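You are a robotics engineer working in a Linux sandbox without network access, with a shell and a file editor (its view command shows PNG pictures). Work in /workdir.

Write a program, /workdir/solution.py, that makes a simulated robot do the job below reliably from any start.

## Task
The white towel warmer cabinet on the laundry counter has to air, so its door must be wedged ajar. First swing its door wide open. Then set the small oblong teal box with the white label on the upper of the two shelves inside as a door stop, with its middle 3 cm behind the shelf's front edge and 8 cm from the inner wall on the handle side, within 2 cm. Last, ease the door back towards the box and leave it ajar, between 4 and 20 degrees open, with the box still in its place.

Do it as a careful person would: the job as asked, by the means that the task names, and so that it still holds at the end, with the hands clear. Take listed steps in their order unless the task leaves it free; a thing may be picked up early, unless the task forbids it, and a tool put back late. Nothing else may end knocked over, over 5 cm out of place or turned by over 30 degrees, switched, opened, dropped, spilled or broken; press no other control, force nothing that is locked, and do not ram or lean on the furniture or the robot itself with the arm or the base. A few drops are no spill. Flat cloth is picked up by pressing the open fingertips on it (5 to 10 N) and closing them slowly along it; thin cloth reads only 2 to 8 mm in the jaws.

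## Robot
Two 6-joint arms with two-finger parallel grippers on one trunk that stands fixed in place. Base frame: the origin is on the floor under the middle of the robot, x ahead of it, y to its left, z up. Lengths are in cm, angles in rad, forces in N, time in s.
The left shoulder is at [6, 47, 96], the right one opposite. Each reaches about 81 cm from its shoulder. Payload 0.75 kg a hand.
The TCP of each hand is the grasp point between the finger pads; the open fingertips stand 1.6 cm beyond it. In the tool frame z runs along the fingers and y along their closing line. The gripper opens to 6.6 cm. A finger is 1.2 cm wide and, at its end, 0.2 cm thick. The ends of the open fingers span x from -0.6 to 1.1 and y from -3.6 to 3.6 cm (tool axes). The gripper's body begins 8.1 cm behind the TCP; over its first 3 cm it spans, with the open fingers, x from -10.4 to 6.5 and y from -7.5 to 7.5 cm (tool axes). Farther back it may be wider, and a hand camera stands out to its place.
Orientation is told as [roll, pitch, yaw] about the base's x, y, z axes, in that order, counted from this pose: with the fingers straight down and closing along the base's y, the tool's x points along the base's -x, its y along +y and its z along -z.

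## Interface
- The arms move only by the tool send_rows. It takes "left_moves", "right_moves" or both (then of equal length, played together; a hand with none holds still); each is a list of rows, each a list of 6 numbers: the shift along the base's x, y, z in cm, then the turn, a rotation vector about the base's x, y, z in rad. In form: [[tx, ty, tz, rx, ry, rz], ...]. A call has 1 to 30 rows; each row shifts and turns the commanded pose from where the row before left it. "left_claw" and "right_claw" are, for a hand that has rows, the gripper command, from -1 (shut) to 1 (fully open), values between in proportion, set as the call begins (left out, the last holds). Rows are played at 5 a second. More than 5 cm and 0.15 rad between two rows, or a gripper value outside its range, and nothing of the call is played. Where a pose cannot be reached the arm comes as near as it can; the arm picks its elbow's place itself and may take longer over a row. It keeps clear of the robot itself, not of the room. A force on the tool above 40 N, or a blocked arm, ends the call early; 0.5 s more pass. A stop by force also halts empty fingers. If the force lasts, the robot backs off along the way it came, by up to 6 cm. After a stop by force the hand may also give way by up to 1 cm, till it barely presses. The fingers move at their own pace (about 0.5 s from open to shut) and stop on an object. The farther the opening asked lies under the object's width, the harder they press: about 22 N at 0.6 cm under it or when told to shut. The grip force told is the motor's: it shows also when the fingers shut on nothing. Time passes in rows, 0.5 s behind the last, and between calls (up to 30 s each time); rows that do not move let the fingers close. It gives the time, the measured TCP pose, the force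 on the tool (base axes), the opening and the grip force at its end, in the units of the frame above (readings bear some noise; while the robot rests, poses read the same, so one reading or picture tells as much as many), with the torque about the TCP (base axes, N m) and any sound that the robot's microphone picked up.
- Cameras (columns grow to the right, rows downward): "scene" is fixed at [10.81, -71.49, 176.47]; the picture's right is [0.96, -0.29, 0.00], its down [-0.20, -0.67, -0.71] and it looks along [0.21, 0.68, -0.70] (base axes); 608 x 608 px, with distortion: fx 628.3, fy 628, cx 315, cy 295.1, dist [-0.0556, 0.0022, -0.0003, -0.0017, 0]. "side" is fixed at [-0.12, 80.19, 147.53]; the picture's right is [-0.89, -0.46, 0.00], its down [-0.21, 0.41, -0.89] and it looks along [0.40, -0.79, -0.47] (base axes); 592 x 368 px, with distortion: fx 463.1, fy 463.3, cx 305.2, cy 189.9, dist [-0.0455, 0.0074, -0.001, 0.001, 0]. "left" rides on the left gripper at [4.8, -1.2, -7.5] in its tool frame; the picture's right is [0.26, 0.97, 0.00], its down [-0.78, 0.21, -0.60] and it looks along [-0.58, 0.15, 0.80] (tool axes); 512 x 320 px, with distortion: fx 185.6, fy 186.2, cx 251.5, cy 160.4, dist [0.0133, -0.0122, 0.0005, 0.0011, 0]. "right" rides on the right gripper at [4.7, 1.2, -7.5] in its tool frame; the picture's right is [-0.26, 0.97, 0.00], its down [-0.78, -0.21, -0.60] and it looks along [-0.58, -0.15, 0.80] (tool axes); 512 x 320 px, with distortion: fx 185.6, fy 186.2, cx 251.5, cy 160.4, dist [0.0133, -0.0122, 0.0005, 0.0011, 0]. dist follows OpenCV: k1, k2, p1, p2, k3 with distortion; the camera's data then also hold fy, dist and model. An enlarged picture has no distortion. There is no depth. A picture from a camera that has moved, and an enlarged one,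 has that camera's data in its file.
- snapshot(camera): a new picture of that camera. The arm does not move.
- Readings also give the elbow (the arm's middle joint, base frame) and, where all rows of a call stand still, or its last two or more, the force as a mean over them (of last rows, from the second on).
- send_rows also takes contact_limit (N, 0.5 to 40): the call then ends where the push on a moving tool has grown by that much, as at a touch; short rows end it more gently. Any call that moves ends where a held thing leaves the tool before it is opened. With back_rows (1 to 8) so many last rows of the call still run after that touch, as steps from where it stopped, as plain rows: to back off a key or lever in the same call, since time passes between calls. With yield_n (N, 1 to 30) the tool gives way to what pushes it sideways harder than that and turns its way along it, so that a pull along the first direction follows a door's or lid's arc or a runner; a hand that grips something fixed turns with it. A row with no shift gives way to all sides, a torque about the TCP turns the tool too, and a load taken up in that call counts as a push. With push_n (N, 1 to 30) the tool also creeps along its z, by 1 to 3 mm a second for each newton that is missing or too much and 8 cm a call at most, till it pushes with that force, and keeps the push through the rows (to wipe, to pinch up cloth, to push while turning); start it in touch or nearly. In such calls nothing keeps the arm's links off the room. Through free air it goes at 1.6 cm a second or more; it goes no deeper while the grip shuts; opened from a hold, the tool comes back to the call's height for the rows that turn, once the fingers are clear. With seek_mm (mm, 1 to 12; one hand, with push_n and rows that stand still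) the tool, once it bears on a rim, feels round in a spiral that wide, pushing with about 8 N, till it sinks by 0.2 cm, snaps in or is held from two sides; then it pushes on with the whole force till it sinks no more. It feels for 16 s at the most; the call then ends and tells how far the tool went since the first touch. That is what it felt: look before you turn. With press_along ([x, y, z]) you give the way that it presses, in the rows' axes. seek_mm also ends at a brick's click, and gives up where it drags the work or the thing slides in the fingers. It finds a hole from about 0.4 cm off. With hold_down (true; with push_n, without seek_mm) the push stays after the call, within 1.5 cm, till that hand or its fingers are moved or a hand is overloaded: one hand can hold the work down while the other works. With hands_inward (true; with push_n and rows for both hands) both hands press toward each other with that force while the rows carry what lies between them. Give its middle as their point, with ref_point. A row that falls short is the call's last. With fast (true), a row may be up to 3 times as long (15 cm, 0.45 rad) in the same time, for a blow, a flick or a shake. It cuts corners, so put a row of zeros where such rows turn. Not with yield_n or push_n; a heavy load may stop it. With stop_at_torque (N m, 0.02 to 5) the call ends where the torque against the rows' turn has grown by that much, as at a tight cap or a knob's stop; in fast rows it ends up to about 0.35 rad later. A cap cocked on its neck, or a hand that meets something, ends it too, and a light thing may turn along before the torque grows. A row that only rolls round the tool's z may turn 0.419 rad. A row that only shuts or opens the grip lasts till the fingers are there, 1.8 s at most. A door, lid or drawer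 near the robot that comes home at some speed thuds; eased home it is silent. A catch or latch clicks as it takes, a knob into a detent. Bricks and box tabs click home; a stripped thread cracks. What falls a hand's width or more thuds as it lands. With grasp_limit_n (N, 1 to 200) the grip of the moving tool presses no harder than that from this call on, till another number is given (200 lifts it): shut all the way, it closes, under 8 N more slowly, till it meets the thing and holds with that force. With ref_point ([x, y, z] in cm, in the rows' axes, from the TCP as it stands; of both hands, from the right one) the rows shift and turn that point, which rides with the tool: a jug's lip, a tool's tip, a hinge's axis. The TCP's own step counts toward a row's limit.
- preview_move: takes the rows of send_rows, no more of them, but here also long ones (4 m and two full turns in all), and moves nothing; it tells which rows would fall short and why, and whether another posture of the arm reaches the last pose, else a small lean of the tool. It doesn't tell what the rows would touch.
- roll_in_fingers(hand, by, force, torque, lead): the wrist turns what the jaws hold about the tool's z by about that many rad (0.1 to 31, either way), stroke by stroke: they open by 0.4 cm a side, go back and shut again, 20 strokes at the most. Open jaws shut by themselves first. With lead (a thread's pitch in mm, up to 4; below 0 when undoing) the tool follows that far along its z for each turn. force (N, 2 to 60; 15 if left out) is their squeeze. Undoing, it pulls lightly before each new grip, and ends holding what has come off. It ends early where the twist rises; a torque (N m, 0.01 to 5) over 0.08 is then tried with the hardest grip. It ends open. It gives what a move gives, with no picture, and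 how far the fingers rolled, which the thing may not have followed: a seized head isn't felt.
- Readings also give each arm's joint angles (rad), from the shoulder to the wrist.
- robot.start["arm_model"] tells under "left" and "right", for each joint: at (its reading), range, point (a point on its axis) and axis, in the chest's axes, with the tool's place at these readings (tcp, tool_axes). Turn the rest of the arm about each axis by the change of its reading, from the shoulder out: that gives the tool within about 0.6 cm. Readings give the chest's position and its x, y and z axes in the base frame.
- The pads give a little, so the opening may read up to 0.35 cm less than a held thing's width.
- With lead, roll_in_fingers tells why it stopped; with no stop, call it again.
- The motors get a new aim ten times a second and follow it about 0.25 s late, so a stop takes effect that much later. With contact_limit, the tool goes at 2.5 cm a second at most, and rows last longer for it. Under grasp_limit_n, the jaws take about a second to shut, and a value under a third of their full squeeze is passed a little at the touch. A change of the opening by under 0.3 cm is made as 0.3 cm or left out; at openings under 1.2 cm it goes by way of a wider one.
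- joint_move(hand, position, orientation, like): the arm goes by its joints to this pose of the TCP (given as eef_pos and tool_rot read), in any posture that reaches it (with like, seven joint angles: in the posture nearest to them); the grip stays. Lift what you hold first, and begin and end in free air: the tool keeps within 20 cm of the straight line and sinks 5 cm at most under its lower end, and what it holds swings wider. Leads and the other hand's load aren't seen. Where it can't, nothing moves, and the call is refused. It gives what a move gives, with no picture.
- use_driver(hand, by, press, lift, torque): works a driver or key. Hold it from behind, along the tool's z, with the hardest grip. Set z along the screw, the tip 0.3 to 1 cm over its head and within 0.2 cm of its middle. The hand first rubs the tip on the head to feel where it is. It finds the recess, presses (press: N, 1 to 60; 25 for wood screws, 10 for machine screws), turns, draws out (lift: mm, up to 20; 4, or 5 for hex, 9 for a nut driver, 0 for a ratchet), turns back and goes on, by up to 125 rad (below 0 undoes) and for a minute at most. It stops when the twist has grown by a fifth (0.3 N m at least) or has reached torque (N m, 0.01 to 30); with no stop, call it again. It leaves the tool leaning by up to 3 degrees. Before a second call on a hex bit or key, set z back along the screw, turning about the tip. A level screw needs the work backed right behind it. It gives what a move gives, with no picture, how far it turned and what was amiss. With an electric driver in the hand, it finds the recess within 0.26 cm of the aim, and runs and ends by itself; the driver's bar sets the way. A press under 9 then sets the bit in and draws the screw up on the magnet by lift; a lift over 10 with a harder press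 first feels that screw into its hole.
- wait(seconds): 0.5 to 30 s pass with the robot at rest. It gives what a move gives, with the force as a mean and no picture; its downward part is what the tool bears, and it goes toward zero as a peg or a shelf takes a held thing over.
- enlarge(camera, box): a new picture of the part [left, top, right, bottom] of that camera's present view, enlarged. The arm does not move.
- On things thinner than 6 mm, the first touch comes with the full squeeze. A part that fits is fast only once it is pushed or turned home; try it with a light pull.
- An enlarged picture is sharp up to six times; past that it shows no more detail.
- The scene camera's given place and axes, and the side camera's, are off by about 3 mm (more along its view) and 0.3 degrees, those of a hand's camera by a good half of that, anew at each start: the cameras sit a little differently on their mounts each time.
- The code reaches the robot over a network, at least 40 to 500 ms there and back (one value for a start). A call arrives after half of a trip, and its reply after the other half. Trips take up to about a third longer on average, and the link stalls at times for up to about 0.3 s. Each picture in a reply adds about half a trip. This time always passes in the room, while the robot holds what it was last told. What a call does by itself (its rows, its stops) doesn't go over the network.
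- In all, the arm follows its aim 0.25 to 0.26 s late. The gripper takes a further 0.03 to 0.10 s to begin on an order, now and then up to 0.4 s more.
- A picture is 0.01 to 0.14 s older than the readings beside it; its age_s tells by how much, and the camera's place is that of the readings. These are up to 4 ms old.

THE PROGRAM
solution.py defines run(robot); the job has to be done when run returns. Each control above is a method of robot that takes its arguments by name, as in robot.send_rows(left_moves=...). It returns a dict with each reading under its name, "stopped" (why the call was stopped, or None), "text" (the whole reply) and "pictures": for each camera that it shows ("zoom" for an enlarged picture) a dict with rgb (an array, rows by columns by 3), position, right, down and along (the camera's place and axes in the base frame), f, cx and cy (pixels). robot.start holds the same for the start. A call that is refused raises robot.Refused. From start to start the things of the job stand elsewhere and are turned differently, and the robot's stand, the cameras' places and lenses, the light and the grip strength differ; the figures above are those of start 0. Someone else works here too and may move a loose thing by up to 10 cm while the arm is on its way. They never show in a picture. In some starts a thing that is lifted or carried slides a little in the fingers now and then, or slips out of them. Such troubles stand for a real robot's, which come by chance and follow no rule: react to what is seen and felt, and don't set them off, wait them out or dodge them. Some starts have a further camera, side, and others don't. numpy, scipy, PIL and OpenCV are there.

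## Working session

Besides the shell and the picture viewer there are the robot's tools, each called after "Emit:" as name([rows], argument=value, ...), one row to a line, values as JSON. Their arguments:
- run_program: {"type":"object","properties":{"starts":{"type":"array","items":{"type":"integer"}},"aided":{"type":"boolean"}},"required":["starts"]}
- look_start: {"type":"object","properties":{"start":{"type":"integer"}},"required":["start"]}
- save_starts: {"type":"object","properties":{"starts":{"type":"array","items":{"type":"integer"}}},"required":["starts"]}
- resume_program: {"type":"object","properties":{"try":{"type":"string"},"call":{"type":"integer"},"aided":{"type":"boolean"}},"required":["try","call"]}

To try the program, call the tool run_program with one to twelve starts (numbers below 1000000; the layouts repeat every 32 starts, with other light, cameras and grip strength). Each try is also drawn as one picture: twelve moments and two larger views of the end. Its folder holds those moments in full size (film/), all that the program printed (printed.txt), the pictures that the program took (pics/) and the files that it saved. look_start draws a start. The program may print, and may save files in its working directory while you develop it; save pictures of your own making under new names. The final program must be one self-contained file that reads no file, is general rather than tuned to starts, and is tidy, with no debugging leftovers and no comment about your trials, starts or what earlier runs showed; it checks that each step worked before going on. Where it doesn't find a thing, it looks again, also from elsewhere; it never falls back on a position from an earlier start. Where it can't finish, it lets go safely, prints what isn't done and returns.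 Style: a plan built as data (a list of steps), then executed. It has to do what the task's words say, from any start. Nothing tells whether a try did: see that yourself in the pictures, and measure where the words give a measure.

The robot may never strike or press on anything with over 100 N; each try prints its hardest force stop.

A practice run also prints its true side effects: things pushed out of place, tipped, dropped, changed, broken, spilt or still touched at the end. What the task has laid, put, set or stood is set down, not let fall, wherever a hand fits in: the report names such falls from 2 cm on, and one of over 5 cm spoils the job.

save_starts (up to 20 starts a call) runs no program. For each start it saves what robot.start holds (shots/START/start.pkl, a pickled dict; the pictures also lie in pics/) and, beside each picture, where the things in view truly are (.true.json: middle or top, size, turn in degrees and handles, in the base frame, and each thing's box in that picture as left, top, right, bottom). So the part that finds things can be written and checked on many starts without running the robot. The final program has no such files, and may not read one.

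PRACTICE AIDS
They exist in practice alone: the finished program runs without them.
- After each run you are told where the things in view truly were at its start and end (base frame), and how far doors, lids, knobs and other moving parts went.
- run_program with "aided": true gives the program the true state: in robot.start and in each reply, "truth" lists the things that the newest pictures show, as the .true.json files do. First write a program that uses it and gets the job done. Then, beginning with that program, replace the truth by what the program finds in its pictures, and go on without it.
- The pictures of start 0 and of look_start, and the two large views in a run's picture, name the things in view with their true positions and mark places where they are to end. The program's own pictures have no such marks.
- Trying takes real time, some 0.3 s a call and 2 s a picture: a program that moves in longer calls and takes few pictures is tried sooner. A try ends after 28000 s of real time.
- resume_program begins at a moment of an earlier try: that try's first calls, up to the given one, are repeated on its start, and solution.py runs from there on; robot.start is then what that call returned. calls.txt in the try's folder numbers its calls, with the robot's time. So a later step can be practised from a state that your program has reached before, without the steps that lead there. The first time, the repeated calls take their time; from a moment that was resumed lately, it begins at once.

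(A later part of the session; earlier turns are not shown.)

```bash
cd /workdir && sed -n 980,1534p solution.py
```

```text
    floors = [((-25, 14), (-86, 3), COUNTER_Z), ((4, 16), (-38, -3), SHELF_Z), ((4, 16), (-38, -3), MOUTH[0][1])]
    places = apply(cabinet, np.vstack([options(np.arange(*us), np.arange(*vs), [z]).T for us, vs, z in floors]))
    tint = sum(view.tint(places + (0, 0, 3)) for view in views)
    rests = [pose((0, 0, BOX_SIZE[2] / 2), rot(2, yaw)) for yaw in np.arange(0, 180, 20) * DEG]
    rests += [pose((0, 0, BOX_SIZE[0] / 2), aim(yaw, 0)) for yaw in np.arange(0, 90, 30) * DEG]
    cell = options(*[np.arange(-3.5, 4, 0.7)] * 2, [0], [0], [0], [0]).T
    found = []
    while tint.max() > 0.05 and len(found) < 8 * len(rests):
        seed = places[tint.argmax()]
        tint[np.linalg.norm(places - seed, axis=1) < 5] = 0
        for rest in shifted(np.array(rests), seed):
            merit = box_evidence(views, moved(rest, cell), rest, 0.5, blocks)
            found.append((merit.max(), moved(rest, cell[merit.argmax()])))
    fits = [fit_box(views, box, (1, 1, 0.3, DEG, DEG, 10 * DEG), blocks, rng, (0.4, 0.2, 0.1), 120)
            for _, box in sorted(found, key=lambda f: -f[0])[:6]]
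    return max(fits, key=lambda fit: fit[1], default=(None, 0.0))


# ---------------------------------------------------------------- moving the arms

class Rig:
    """The robot's controls in terms of true tool poses, with the newest readings."""

    def __init__(self, robot):
        self.robot, self.reading = robot, robot.start
        self.arms = {hand: Arm(hand, robot.start) for hand in HANDS}
        self.trims = {camera: np.eye(4) for camera in robot.start["pictures"] if camera not in HANDS}
        self.rng = np.random.default_rng(0)
        self.stopped = False

    def joints(self, hand):
        return self.arms[hand].joints(self.reading)

    def tool(self, hand):
        return self.arms[hand].links(self.joints(hand))[2]

    def opening(self, hand):
        return self.reading[hand + "_grip_width"]

    def view(self, camera):
        """A new picture, with its camera put where it has been found to be."""
        view = View(self.robot.snapshot(camera=camera)["pictures"][camera])
        if camera in HANDS:
            roll, pitch, yaw = self.reading[camera + "_tool_rot"]
            read = pose(self.reading[camera + "_eef_pos"], rot(2, yaw) @ rot(1, pitch) @ rot(0, roll) @ rot(1, np.pi))
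            view.frame = self.tool(camera) @ inv(read) @ view.frame
            view.hide_fingers(self.tool(camera), self.opening(camera))
        else:
            view.frame = self.trims[camera] @ view.frame
        for hand in set(HANDS) - {camera}:
            middles, radii = self.arms[hand].balls(self.joints(hand), self.opening(hand))
            view.hide_balls(middles[0], radii)
        return view

    def fixed_views(self):
        return [self.view(camera) for camera in self.trims]

    def send(self, hand, rows, **settings):
        """Plays the rows; tells whether they ran without a stop."""
        self.reading = self.robot.send_rows(**{hand + "_moves": rows.tolist()}, **settings)
        self.stopped = bool(self.reading["stopped"])
        return not self.stopped

    def grip(self, hand, opening):
        """Opens or shuts the fingers; gives the opening that they reach."""
        if abs(self.opening(hand) - opening) > 0.15:
            self.send(hand, np.zeros((6, 6)), **{hand + "_claw": 2 * opening / JAW_OPEN - 1})
        return self.opening(hand)

    def follow(self, hand, tools, step):
        """Moves through the poses by step cm a row; tells whether the hand got to the last."""
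        arm = self.arms[hand]
        way = np.vstack([line(a, b, 5)[1:] for a, b in zip([self.tool(hand), *tools], tools)])
        postures = np.vstack([self.joints(hand), arm.solve(way)[0]])
        reads = arm.links(postures - arm.offsets)[2]
        moves = change(reads[:-1], reads[1:])
        shifts, turns = np.linalg.norm(moves.reshape(-1, 2, 3), axis=2).T
        swings = np.abs(wrap(np.diff(postures, axis=0))).max(1)
        costs = np.max([shifts / step, turns / (0.04 * step), swings / 0.16], 0) + 1e-6
        along = np.r_[0, np.cumsum(costs)]
        marks = np.linspace(0, along[-1], int(along[-1]) + 2)
        parts = np.minimum(np.searchsorted(along, marks, "right"), len(costs)) - 1
        aims = np.array([moved(reads[i], moves[i] * (at - along[i]) / costs[i]) for i, at in zip(parts, marks)])
        for part in np.array_split(np.arange(1, len(aims)), len(aims) // 20 + 1):
            if not self.send(hand, change(aims[part - 1], aims[part])):
                return False
            if apart(arm.links(self.joints(hand) - arm.offsets)[2], aims[part[-1]]) > 3.0:
                return False
        return True

    def draw_back(self, hand, distance):
        """Backs the hand away along its fingers, taking the move up again after a stop."""
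        target = backed(self.tool(hand), distance)
        return any(self.follow(hand, [target], 1.0) for _ in range(3))

    def settle(self, hand, target, within=0.3, rounds=4):
        """Takes out what the soft joints have left between the hand and the pose."""
        for _ in range(rounds):
            if apart(self.tool(hand), target) < within or not self.follow(hand, [target], 1.0):
                break
        return apart(self.tool(hand), target) < 1.2

    def route(self, hand, target, blocks, care):
        """Tool poses from here to the target, or None. Care, from 0 to 1, widens the margins on the way."""
        arm, opening = self.arms[hand], self.opening(hand)
        ends = np.array([self.joints(hand), arm.solve(target)[0]])
        radii = arm.balls(ends, opening)[1]
        wanted = np.r_[care * np.array([0.9, 0.4, 0.08]), np.full_like(radii, 0.35 + 0.15 * care)]

        def margins(q):
            """The bends of elbow and wrist, the room in the joints, and each ball's gap in tens of cm."""
            return np.column_stack([q[:, 2], q[:, 4], arm.room(q), arm.gaps(q, opening, blocks) / 10])

        at_ends = margins(ends)

        def slack(q):
            far = np.maximum(np.linalg.norm(q[:, None] - ends, axis=-1, keepdims=True) - 0.1, 0)
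            return (margins(q) - np.minimum((at_ends - 0.04 + 0.4 * far).min(1), wanted)).min(1)

        way = line(self.tool(hand), target, 40)
        postures = arm.solve(way)[0]
        if np.abs(np.diff(np.vstack([ends[0], postures]), axis=0)).max() < 0.25 and slack(postures).min() >= 0:
            return way
        corners = find_route(*ends, slack, self.rng)
        if corners is None:
            return None
        return arm.links(np.vstack([np.linspace(a, b, int(np.abs(b - a).max() / 0.03) + 2)[1:]
                                    for a, b in itertools.pairwise(corners)]))[2]

    def travel(self, hand, target, blocks, step=2.5):
        """Moves through free air, round the blocks and the other arm; tells whether the hand got there."""
        blocks = blocks + self.arms[OTHER[hand]].blocks(self.joints(OTHER[hand]))
        for _ in range(4):
            ways = (self.route(hand, target, blocks, care) for care in (1, 0.5, 0))
            way = next((way for way in ways if way is not None), None)
            if way is None:
                break
            if self.follow(hand, way, step):
                return True
            if self.stopped:
                break
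        return False
# ---------------------------------------------------------------- the steps

class Job:
    """What is known of the things, and the steps. Each step tells whether it was seen to work."""

    def __init__(self, robot):
        self.rig = Rig(robot)
        self.arms, self.rng = self.rig.arms, self.rig.rng
        self.cabinet, self.angle = None, 0.0
        self.box, self.rests = None, None
        self.hand, self.grasp, self.marks = None, None, None
        self.tolerance = 1.2

    def blocks(self, counter=CLUTTER):
        """What the arms keep clear of; unless told otherwise, also of what may lie on the counter."""
        return room_blocks(self.cabinet, (BODY, counter)) + door_blocks(self.cabinet, self.angle)

    def screens(self):
        """What may hide the box from a camera."""
        return room_blocks(self.cabinet, (*CASING, SILL)) + door_blocks(self.cabinet, self.angle)[:1]

    def look(self, hand):
        """A view from the hand. The cabinet in it tells where the hand truly is."""
        arm, tool, view = self.arms[hand], self.rig.tool(hand), self.rig.view(hand)
        seen, merit = fit_tool(view, tool, self.cabinet, self.angle, 0.55 if arm.sightings else 1.1, self.rng)
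        if merit > 50:
            arm.calibrate(self.rig.joints(hand), seen, min(merit / 100, 1.2))
            view.frame = self.rig.tool(hand) @ inv(tool) @ view.frame
        return view

    def look_at_door(self, expected, *hand_views):
        """Sees how far the door is open; tells whether the pictures show it plainly."""
        self.angle, lead = fit_door([*self.rig.fixed_views(), *hand_views], self.cabinet, expected)
        return lead > DOOR_LEAD

    def get_clear(self, hand, keep_off, distance):
        """Folds the arm away if it is nearer than the distance to the blocks in keep_off."""
        arm, q, other = self.arms[hand], self.rig.joints(hand), OTHER[hand]
        if arm.gaps(q, JAW_OPEN, keep_off, False).min() > distance:
            return True
        blocks = self.blocks() + self.arms[other].blocks(self.rig.joints(other))
        return self.rig.travel(hand, plan_rest(arm, q, blocks, keep_off), self.blocks())

    def make_way(self, hand, tools, goal=None):
        """Gets the other arm clear of these poses of the hand, and of the door's sweep to a goal."""
        arm = self.arms[hand]
        busy = [block for q in arm.solve(np.array(tools))[0] for block in arm.blocks(q)]
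        if goal is not None:
            busy += [block for a in np.linspace(self.angle, goal, 14) for block in door_blocks(self.cabinet, a)]
        return self.get_clear(OTHER[hand], busy, 5)

    def find_cabinet(self):
        """Finds the cabinet and trims the fixed cameras to it; else draws the hands in for a new look."""
        views = self.rig.fixed_views()
        place, merit, lead = search_cabinet(views, [(self.rig.view(h), self.rig.tool(h)) for h in HANDS], self.rng)
        if merit < SURE + CLEAR or lead < SEEN:
            for hand, arm in self.arms.items():
                self.rig.follow(hand, [arm.links(self.rig.joints(hand) + (0, -0.15, 0.1, 0, 0, 0))[2]], 1.5)
            return False
        self.cabinet = on_floor(place)
        for camera, view in zip(self.rig.trims, views):
            own = climb(cabinet_judge([view]), place, (0.7, 0.7, 0.5, 0.7 * DEG), (1.7, 1.2), self.rng)[0]
            self.rig.trims[camera] = self.cabinet @ inv(on_floor(own))
        return True

    def take_handle(self, hand, target):
        """Comes up to the handle, looking on the way, and grips it."""
        rig = self.rig
        rig.grip(hand, JAW_OPEN)
        stations = np.array([backed(target, d) for d in (18, 12, 7)])
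        stations = stations[rate(self.arms[hand], stations, JAW_OPEN, self.blocks())[0] > 0]
        if not len(stations) or not rig.travel(hand, stations[0], self.blocks()):
            return False
        for station in [*stations[1:], backed(target, 3.5)]:
            self.look(hand)
            if not rig.follow(hand, [station], 1.5):
                return False
        return (rig.follow(hand, [target], 1.0) and rig.settle(hand, target)
                and 0.4 < rig.grip(hand, 0.0) < 1.8)

    def pull_door(self, limit):
        """Pulls the door by its handle towards an angle, as far as one grasp allows."""
        rig, start = self.rig, self.angle
        angles = np.linspace(start, limit, int((limit - start) / (5 * DEG)) + 2)
        plans = plan_pull(self.arms, self.cabinet, angles, room_blocks(self.cabinet, (BODY, CLUTTER)))
        reach = max(range(1, len(angles)), key=lambda k: min(plans[k][0], GOOD - 0.2) + 0.4 * angles[k])
        margin, hand, grasp = plans[reach]
        way = door_frame(self.cabinet, angles[:reach + 1]) @ grasp
        if margin < SAFE or not self.make_way(hand, [backed(way[0], 15), *way[::3]], angles[reach]):
            return
        expected = start
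        if self.take_handle(hand, way[0]):
            grasp = inv(door_frame(self.cabinet, start)) @ rig.tool(hand)
            handle = inv(grasp) @ np.r_[HANDLE, 1]
            for end, step in ((min(start + 8 * DEG, angles[reach]), 0.5), (angles[reach], 1.2)):
                grasp = inv(door_frame(self.cabinet, expected)) @ rig.tool(hand)
                went = rig.follow(hand, door_frame(self.cabinet, np.linspace(expected, end, 9)[1:]) @ grasp, step)
                x, y = (inv(self.cabinet) @ rig.tool(hand) @ handle)[:2]
                expected = wrap(np.arctan2(HANDLE[1], HANDLE[0]) - np.arctan2(y, x))
                if not went or rig.opening(hand) < 0.4:
                    break
        rig.grip(hand, JAW_OPEN)
        if box_distance(rig.tool(hand)[:3, 3], *door_blocks(self.cabinet, expected)[1]) < 4:
            rig.draw_back(hand, 7)
        self.look_at_door(expected)

    def push_door(self, goal):
        """Pushes the door with the shut fingers towards an angle, as far as one hand reaches."""
        rig, start, opening_it = self.rig, self.angle, goal > self.angle
        margin, hand, style, end = plan_push(self.arms, self.cabinet, start, goal,
                                             room_blocks(self.cabinet, (BODY, CLUTTER)))
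        onward = 1 if opening_it else -1

        def way(*angles):
            return [push_poses(self.arms[hand], self.cabinet, a, style[None], opening_it)[0] for a in angles]

        waiting, felt = start - onward * LEAD_IN, end - onward * 3 * DEG
        if margin < SAFE / 2 or not self.make_way(hand, way(*np.linspace(waiting, end, 6)), end):
            return
        rig.grip(hand, 0.0)
        if not rig.travel(hand, *way(waiting), self.blocks()):
            self.look_at_door(start)
            return
        went = rig.follow(hand, way(*np.linspace(waiting, felt, 20)[1:]), 0.9)
        sweep = np.linspace(waiting, end + onward * LEAD_IN, 120)
        felt = sweep[np.argmin([apart(rig.tool(hand), tool) for tool in way(*sweep)])]
        self.look_at_door(max(felt, start) if opening_it else min(felt, start))
        rest = np.clip(onward * (end - self.angle), 0, 5 * DEG) * onward
        if went and end == goal and rig.follow(hand, way(*np.linspace(felt, felt + rest, 4)[1:]), 0.6):
            felt, self.angle = felt + rest, self.angle + rest
        rig.follow(hand, shifted(way(*np.linspace(felt, felt - onward * LEAD_IN, 4)[1:]), (0, 0, 1.5)), 1.2)
        self.look_at_door(self.angle)

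    def unlatch(self):
        """Opens the door far enough for a hand to get behind it."""
        if self.angle < 30 * DEG:
            self.pull_door(60 * DEG)
        return self.angle > 22 * DEG

    def is_wide(self):
        return self.angle > WIDE - 4 * DEG

    def swing_wide(self):
        if not self.is_wide():
            self.push_door(WIDE)
        return self.is_wide()

    def look_from(self, lookout):
        """A hand's view from a lookout, or None if no hand gets there."""
        margin, hand, tool = plan_look(self.arms, self.cabinet, lookout, self.blocks())
        if margin < 0 or not self.make_way(hand, [tool]) or not self.rig.travel(hand, tool, self.blocks()):
            return None
        self.rig.grip(hand, JAW_OPEN)
        return self.look(hand)

    def check_open(self):
        """Looks in from close by, which also shows where the hand truly is in front of the shelf."""
        view = self.look_from(SHELF_LOOKOUT)
        return view is not None and self.look_at_door(self.angle, view) and self.is_wide()

    def find_box(self):
        """Looks with the fixed cameras, then with a hand from one place after another."""
        for lookout in [None] + BOX_LOOKOUTS:
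            views = [self.look_from(lookout)] if lookout else []
            if None not in views:
                views += self.rig.fixed_views()
                self.angle = fit_door(views, self.cabinet, self.angle)[0]
                self.box, merit = search_box(views, self.cabinet, self.screens(), self.rng)
                if merit > SURE:
                    if not is_upright(self.box):
                        self.box = turn_to_top(views, self.box)
                    return True
        return False

    def track_box(self, view, doubt):
        """Looks whether the box still is about where it was, and places it better."""
        box = sight_box(view, self.box, doubt * DEG, self.screens(), self.rng)
        if box is not None:
            self.box = box
        return box is not None

    def come_round_box(self, hand, grasp):
        """Brings the open fingers round the box, looking before each move."""
        rig = self.rig
        entry = next((d for d in np.arange(3, 9, 0.25)
                      if box_distance(apply(grasp, (0.25, 0, 1.6 - d)), np.eye(4), BOX) > 1.5), 9)
        for distance, doubt in ((entry + 3, 2), (entry, 1), (entry, 0.4), (entry, 0.4), (entry, 0.4)):
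            if not self.track_box(self.look(hand), doubt):
                return False
            off = change(grasp, inv(self.box) @ backed(rig.tool(hand), -entry))
            if (np.abs(off) < (1.2, 0.25, 1.2, 4 * DEG, 4 * DEG, 4 * DEG)).all():
                break
            if not rig.follow(hand, [backed(self.box @ grasp, distance)], 1.0):
                return False
        return all(rig.follow(hand, [backed(self.box @ grasp, distance)], 0.6) for distance in (entry / 2, 0))

    def view_of_load(self):
        """A view from the hand that holds the box, placed in the tool's frame."""
        view = self.rig.view(self.hand)
        view.frame = inv(self.rig.tool(self.hand)) @ view.frame
        return view

    def hold(self, hand, grasp):
        """Notes which hand has the box, if any, and how."""
        self.hand, self.grasp = hand, grasp
        for arm in self.arms.values():
            arm.load = [(*apply(inv(grasp), (x, 0, 0)), 3.6) for x in (-3, 0, 3)] if arm.hand == hand else []

    def feels_box(self):
        """Whether a hand still has the box between its fingers."""
        if self.hand and abs(self.rig.opening(self.hand) - BOX_SIZE[1]) > 0.9:
            self.hold(None, None)
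        return self.hand is not None

    def check_grasp(self):
        """Whether the box is felt and seen in the hand; notes how it lies there. A slide has to show clearly."""
        if not self.feels_box():
            return False
        grasp, merit = fit_grasp(self.view_of_load(), self.marks, self.grasp, 4.0, 40 * DEG, self.rng)
        seen = merit > (SEEN if apart(grasp, self.grasp) < 1.0 else CLEAR)
        if seen:
            self.hold(self.hand, grasp)
        return seen

    def held_well(self):
        """Whether the pads lie on the box's sides rather than on their edges."""
        return box_distance(self.grasp[:3, 3], np.eye(4), BOX) < -1.1

    def pick_box(self):
        """Grips the box and lifts it; draws back if it isn't where it was seen."""
        rig = self.rig
        (margin, hand, turn, grasp), self.rests = plan_pick(self.arms, self.cabinet, self.angle, self.box)
        self.box = self.box @ turn
        stations = np.array([backed(self.box @ grasp, d) for d in (14, 11, 9)])
        blocks = self.blocks(COUNTER) + [(self.box, BOX)]
        if margin < SAFE / 2 or not self.make_way(hand, [stations[0], self.box @ grasp]):
            return False
        rig.grip(hand, JAW_OPEN)
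        station = stations[np.argmax(np.minimum(rate(self.arms[hand], stations, JAW_OPEN, blocks)[0], 2))]
        if not rig.travel(hand, station, blocks):
            return False
        if self.come_round_box(hand, grasp) and abs(rig.grip(hand, 0.0) - BOX_SIZE[1]) < 0.6:
            return self.lift_box(hand)
        rig.grip(hand, JAW_OPEN)
        rig.follow(hand, [station], 1.2)
        return False

    def lift_box(self, hand):
        """Learns how the gripped box looks and lifts it; puts it back if it then hangs by its edge."""
        tool = self.rig.tool(hand)
        self.hold(hand, squared(inv(self.box) @ tool))
        view = self.view_of_load()
        outline_marks = box_marks(apply(self.grasp, view.frame[:3, 3]))
        self.hold(hand, fit_grasp(view, outline_marks, self.grasp, 1.5, DEG, self.rng)[0])
        self.marks = learn_marks(view, inv(self.grasp))
        self.rig.follow(hand, [shifted(tool, shift) for shift in way_out(self.cabinet, self.box)], 1.0)
        seen = self.check_grasp()
        if seen and self.held_well():
            return True
        if seen:
            self.set_down(self.box[None])
        self.put_away()
        return False

    def set_down(self, boxes):
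        """Sets the held box down in the best of the poses, lets go and draws the hand back."""
        rig, hand, planned = self.rig, self.hand, self.grasp
        (margin,), (box,) = plan_set_down(self.arms[hand], self.cabinet, self.angle, planned[None], boxes)
        *near, far = way_out(self.cabinet, box)
        outside = shifted(box, far) @ planned

        def still_fit():
            return self.check_grasp() and (apart(planned, self.grasp) < 1.0 or self.held_well() and rate_handling(
                self.arms[hand], self.cabinet, self.angle, box, self.grasp[None])[0] > 0)

        def reach(shift):
            target = shifted(box, shift) @ self.grasp
            went = rig.follow(hand, [target], 1.0) or apart(rig.tool(hand), target) < 1.5
            return went and still_fit() and (rig.settle(hand, shifted(box, shift) @ self.grasp, 0.5)
                                             or apart(rig.tool(hand), box @ self.grasp) < 1.2)

        if not (margin > SAFE / 2 and self.make_way(hand, [box @ planned, outside])
                and rig.travel(hand, outside, self.blocks(COUNTER), 2.0) and rig.settle(hand, outside, 0.6)
                and still_fit() and rig.settle(hand, shifted(box, far) @ self.grasp, 0.8)):
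            return False
        if not all(reach(shift) for shift in [*near, (0, 0, 0.9)]):
            rig.follow(hand, [shifted(rig.tool(hand), (0, 0, 1.5)), outside], 1.0)
            return False
        rig.settle(hand, shifted(box, (0, 0, -0.3)) @ self.grasp, 0.45, 2)
        self.let_go()
        return True

    def let_go(self):
        hand, self.box = self.hand, self.rig.tool(self.hand) @ inv(self.grasp)
        self.hold(None, None)
        self.rig.grip(hand, JAW_OPEN)
        self.rig.draw_back(hand, 9)

    def put_away(self):
        """Frees the hand of the box without letting it fall: on the counter by sight, or else by feel."""
        def height():
            return self.rig.tool(self.hand)[2, 3] - COUNTER_Z

        if self.check_grasp():
            self.set_down(self.rests)
        if self.feels_box() and height() > 15:
            box = plan_set_down(self.arms[self.hand], self.cabinet, self.angle, self.grasp[None], self.rests)[1][0]
            self.rig.travel(self.hand, shifted(box @ self.grasp, (0, 0, 11)), self.blocks(COUNTER), 2.0)
        if self.feels_box():
            rows = np.tile([0, 0, -1.0, 0, 0, 0], (int(np.clip(height() - 1, 1, 30)), 1))
            self.rig.send(self.hand, rows, contact_limit=20)
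            self.let_go()

    def place_box(self):
        """Sets the box on the shelf; if this grasp won't do for that, puts it down for a new one."""
        placed = is_upright(self.rests[0]) and self.set_down(resting_poses(self.cabinet, [BOX_GOAL]))
        self.put_away()
        return placed

    def keep_open(self):
        return self.unlatch() and self.swing_wide()

    def box_in_place(self, view, doubt, tolerance):
        """Whether the view shows the box at its goal, with one end sticking out towards the door."""
        if view is None or not self.track_box(view, doubt):
            return False
        seen = inv(self.cabinet) @ self.box
        off = seen[:3, 3] - BOX_GOAL
        return np.linalg.norm(off[:2]) < tolerance and abs(off[2]) < tolerance and abs(seen[0, 0]) > 0.85

    def check_box(self):
        """Measures the box's place; once it has been set anew, more of what the task allows will do."""
        placed = self.box_in_place(self.look_from(SHELF_LOOKOUT), 2, self.tolerance)
        self.tolerance = 1.6
        return placed

    def is_ajar(self):
        return abs(self.angle - AJAR) < 5 * DEG

    def ease_door(self):
        """Pushes the door back gently, or pulls it if it has gone too far."""
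        self.look_at_door(self.angle)
        for _ in range(2):
            if self.is_ajar():
                break
            move = self.push_door if self.angle > AJAR else self.pull_door
            move(AJAR)
        return self.is_ajar()

    def check_gap(self):
        """Looks in past the door's edge: the door has to be ajar and the box still in its place."""
        view = self.look_from(GAP_LOOKOUT)
        return (view is not None and self.look_at_door(self.angle, view) and self.is_ajar()
                and self.box_in_place(view, 0.3, 2.0))

    def clear_hands(self):
        """Takes the hands away from the cabinet and looks at the door once more."""
        for hand in HANDS:
            if not self.get_clear(hand, [(self.cabinet, BODY)] + door_blocks(self.cabinet, self.angle), 10):
                return False
        self.look_at_door(self.angle)
        return self.is_ajar()

    def give_up(self):
        """Lays down what is held and takes the hands away."""
        self.put_away()
        if self.cabinet is not None:
            self.clear_hands()


# ---------------------------------------------------------------- the plan

# A step that fails sends the plan back to the step whose act is named under back, until its tries are spent.
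Step = namedtuple("Step", "name act tries back")

PLAN = [
    Step("find the cabinet", Job.find_cabinet, 3, Job.find_cabinet),
    Step("pull the door open by its handle", Job.unlatch, 4, Job.unlatch),
    Step("swing the door wide open", Job.swing_wide, 5, Job.unlatch),
    Step("look into the open cabinet", Job.check_open, 4, Job.unlatch),
    Step("find the box", Job.find_box, 2, Job.find_box),
    Step("pick up the box", Job.pick_box, 8, Job.find_box),
    Step("set the box on the upper shelf", Job.place_box, 6, Job.find_box),
    Step("have the door wide open", Job.keep_open, 4, Job.keep_open),
    Step("check the box's place", Job.check_box, 4, Job.find_box),
    Step("ease the door back until it is ajar", Job.ease_door, 3, Job.ease_door),
    Step("check the door and the box through the gap", Job.check_gap, 2, Job.keep_open),
    Step("clear the hands", Job.clear_hands, 3, Job.ease_door),
]


def attempt(robot, act, job):
    """Whether the act worked; one that breaks off at a refused call or a failed calculation has not."""
    try:
        return bool(act(job))
    except (robot.Refused, ValueError) as error:
        print("broke off:", error)
        return False


def run(robot):
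    job, acts = Job(robot), [step.act for step in PLAN]
    index, failures = 0, [0] * len(PLAN)
    while index < len(PLAN):
        step = PLAN[index]
        worked = attempt(robot, step.act, job)
        print("done:" if worked else "did not work:", step.name)
        failures[index] += not worked
        if failures[index] == step.tries:
            attempt(robot, Job.give_up, job)
            print("NOT DONE:", "; ".join(step.name for step in PLAN[index:]))
            return
        index = index + 1 if worked else acts.index(step.back)
```

```bash
cd /workdir && cmp solution.py solution_v4.py && ls runs/052_start7038 && ls runs/052_start7038/pics | tr '\n' ' ' && cut -c1-200 runs/052_start7038/calls.txt | sed -n 35,140p; cat mont.py; cat mkdev.sh; ls src
```

```text
calls.txt
film
film.png
pics
printed.txt
solution.py
000_left.json 000_left.png 000_right.json 000_right.png 000_scene.json 000_scene.png 000_side.json 000_side.png 001_scene.json 001_scene.png 002_side.json 002_side.png 003_left.json 003_left.png 004_right.json 004_right.png 007_right.json 007_right.png 009_right.json 009_right.png 012_right.json 012_right.png 024_scene.json 024_scene.png 025_side.json 025_side.png 034_scene.json 034_scene.png 035_side.json 035_side.png 038_scene.json 038_scene.png 039_side.json 039_side.png 044_right.json 044_right.png 045_scene.json 045_scene.png 046_side.json 046_side.png 047_scene.json 047_scene.png 048_side.json 048_side.png 051_right.json 051_right.png 053_right.json 053_right.png 056_right.json 056_right.png 061_right.json 061_right.png 063_right.json 063_right.png 066_scene.json 066_scene.png 067_side.json 067_side.png 071_right.json 071_right.png 073_right.json 073_right.png 076_right.json 076_right.png 078_right.json 078_right.png 083_right.json 083_right.png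 085_right.json 085_right.png 089_right.json 089_right.png 090_right.json 090_right.png 096_scene.json 096_scene.png 097_side.json 097_side.png 099_right.json 099_right.png 102_right.json 102_right.png 104_right.json 104_right.png 109_right.json 109_right.png 111_right.json 111_right.png 113_scene.json 113_scene.png 114_side.json 114_side.png 117_right.json 117_right.png 120_right.json 120_right.png 122_right.json 122_right.png 126_right.json 126_right.png 129_right.json 129_right.png 133_right.json 133_right.png 137_right.json 137_right.png 140_right.json 140_right.png 148_right.json 148_right.png 149_scene.json 149_scene.png 150_side.json 150_side.png 160_scene.json 160_scene.png 161_side.json 161_side.png 163_scene.json 163_scene.png 164_side.json 164_side.png 172_scene.json 172_scene.png 173_side.json 173_side.png 176_scene.json 176_scene.png 177_side.json 177_side.png 181_right.json 181_right.png 182_scene.json 182_scene.png 183_side.json 183_side.png 185_scene.json 185_scene.png 186_side.json 186_side.png 35 82.6 s snapshot
36 83.8 s snapshot
37 83.9 s snapshot
38 86.5 s snapshot
39 86.6 s snapshot
40 93.7 s send_rows
41 93.8 s snapshot
42 97.2 s send_rows
43 97.3 s snapshot
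44 100.4 s send_rows
45 100.5 s snapshot
46 104.0 s send_rows
47 105.7 s send_rows
48 107.7 s send_rows
49 107.8 s snapshot
50 109.8 s send_rows
51 109.9 s snapshot
52 114.0 s send_rows
53 114.0 s snapshot
54 114.2 s snapshot
55 120.6 s send_rows
56 122.7 s send_rows
57 122.8 s snapshot
58 126.0 s send_rows
59 126.0 s snapshot
60 128.8 s send_rows
61 128.9 s snapshot
62 131.2 s send_rows
63 131.3 s snapshot
64 134.3 s send_rows
65 136.1 s send_rows
66 138.1 s send_rows
67 138.2 s snapshot
68 140.1 s send_rows
69 140.2 s snapshot
70 144.9 s send_rows
71 145.8 s send_rows
72 145.9 s snapshot
73 147.2 s snapshot
74 151.0 s send_rows
75 155.3 s send_rows
76 157.3 s send_rows
77 159.9 s send_rows
78 160.0 s snapshot
79 160.2 s snapshot
80 165.5 s send_rows
81 165.6 s snapshot
82 169.0 s send_rows
83 169.1 s snapshot
84 171.9 s send_rows
85 172.0 s snapshot
86 175.1 s send_rows
87 176.9 s send_rows
88 178.9 s send_rows
89 179.0 s snapshot
90 181.4 s send_rows
91 181.5 s snapshot
92 184.6 s send_rows
93 184.7 s snapshot
94 184.8 s snapshot
95 190.3 s send_rows
96 191.9 s send_rows
97 192.0 s snapshot
98 195.1 s send_rows
99 195.2 s snapshot
100 198.0 s send_rows
101 198.1 s snapshot
102 201.2 s send_rows
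103 202.8 s send_rows
104 204.8 s send_rows
105 204.9 s snapshot
106 206.9 s send_rows
107 206.9 s snapshot
108 211.5 s send_rows
109 212.8 s send_rows
110 213.7 s send_rows
111 213.8 s snapshot
112 216.0 s send_rows
113 219.4 s send_rows
114 219.5 s snapshot
115 221.4 s send_rows
116 222.4 s send_rows
117 222.5 s snapshot
118 224.5 s send_rows
119 225.4 s send_rows
120 226.3 s send_rows
121 228.2 s send_rows
122 230.8 s send_rows
123 232.7 s send_rows
124 232.7 s snapshot
125 234.2 s snapshot
126 234.3 s snapshot
127 243.8 s send_rows
128 246.0 s send_rows
129 266.5 s send_rows
130 270.8 s send_rows
131 274.2 s send_rows
132 277.6 s send_rows
133 280.8 s send_rows
134 280.9 s snapshot
135 281.0 s snapshot
136 284.1 s send_rows
137 284.1 s snapshot
138 284.2 s snapshot
139 292.2 s send_rows
140 294.4 s send_rows
import cv2,numpy as np,sys
def mont(files,out,cols=4,w=480,labels=None):
    ims=[]
    for k,f in enumerate(files):
        im=cv2.imread(f) if isinstance(f,str) else f
        s=w/im.shape[1]; im=cv2.resize(im,None,fx=s,fy=s,interpolation=cv2.INTER_AREA if s<1 else cv2.INTER_CUBIC)
        lab=labels[k] if labels else (f if isinstance(f,str) else str(k))
        cv2.putText(im,str(lab)[-40:],(3,14),0,0.45,(0,255,255),1)
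        ims.append(im)
    rows=[]
    for r in range(0,len(ims),cols):
        rr=ims[r:r+cols];H=max(i.shape[0] for i in rr)
        row=np.zeros((H,w*cols,3),np.uint8)
        for k,i in enumerate(rr): row[:i.shape[0],k*w:k*w+i.shape[1]]=i[:,:w]
        rows.append(row)
    cv2.imwrite(out,np.vstack(rows))
if __name__=='__main__':
    mont(sys.argv[4:],sys.argv[1],int(sys.argv[2]),int(sys.argv[3]))
cd /workdir; sh mklib.sh; (cat lib.py; echo; echo "NO_SIDE=${1:-0}"; cat src/x_dev.py; echo; [ -n "$2" ] && cat src/$2) > solution.py; python -c "import ast;ast.parse(open('solution.py').read())"
a_head.py
b_geom.py
c_arm.py
d_plan.py
e_see.py
f_rig.py
g_job.py
x_dev.py
x_drop.py
x_end.py
x_exp.py
x_held.py
x_slide.py
```

View /workdir/runs/052_start7038/film.png

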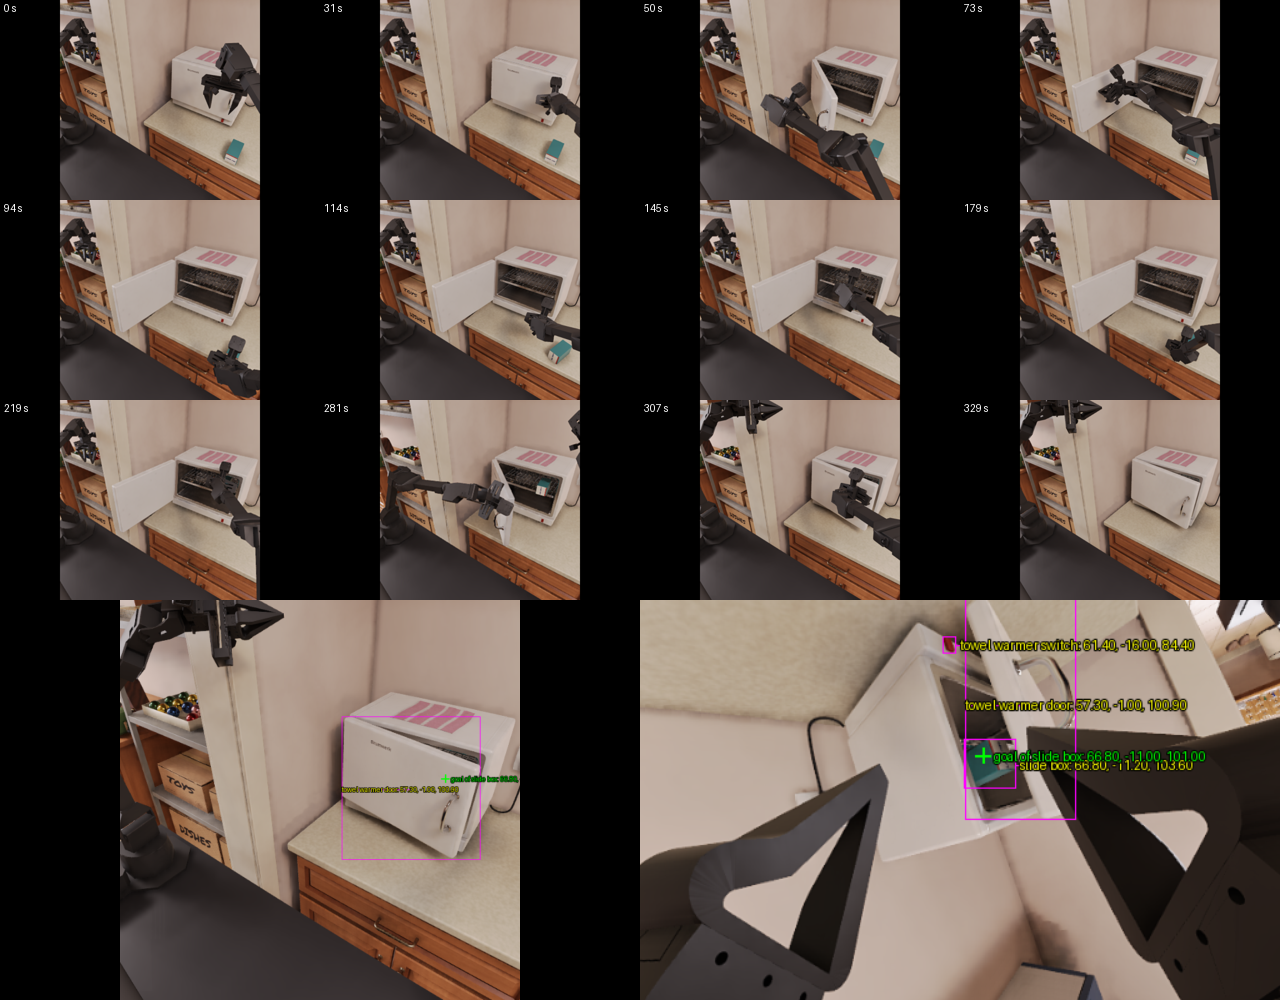

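```bash
cd /workdir && P=runs/052_start7038/pics; python mont.py v/m.png 4 400 $P/051_right.png $P/056_right.png $P/061_right.png $P/063_right.png $P/066_scene.png $P/071_right.png $P/073_right.png $P/078_right.png $P/083_right.png $P/085_right.png $P/089_right.png $P/090_right.png $P/096_scene.png $P/099_right.png $P/104_right.png $P/109_right.png $P/111_right.png $P/113_scene.png $P/117_right.png $P/148_right.png
```

```text
(no output)
```

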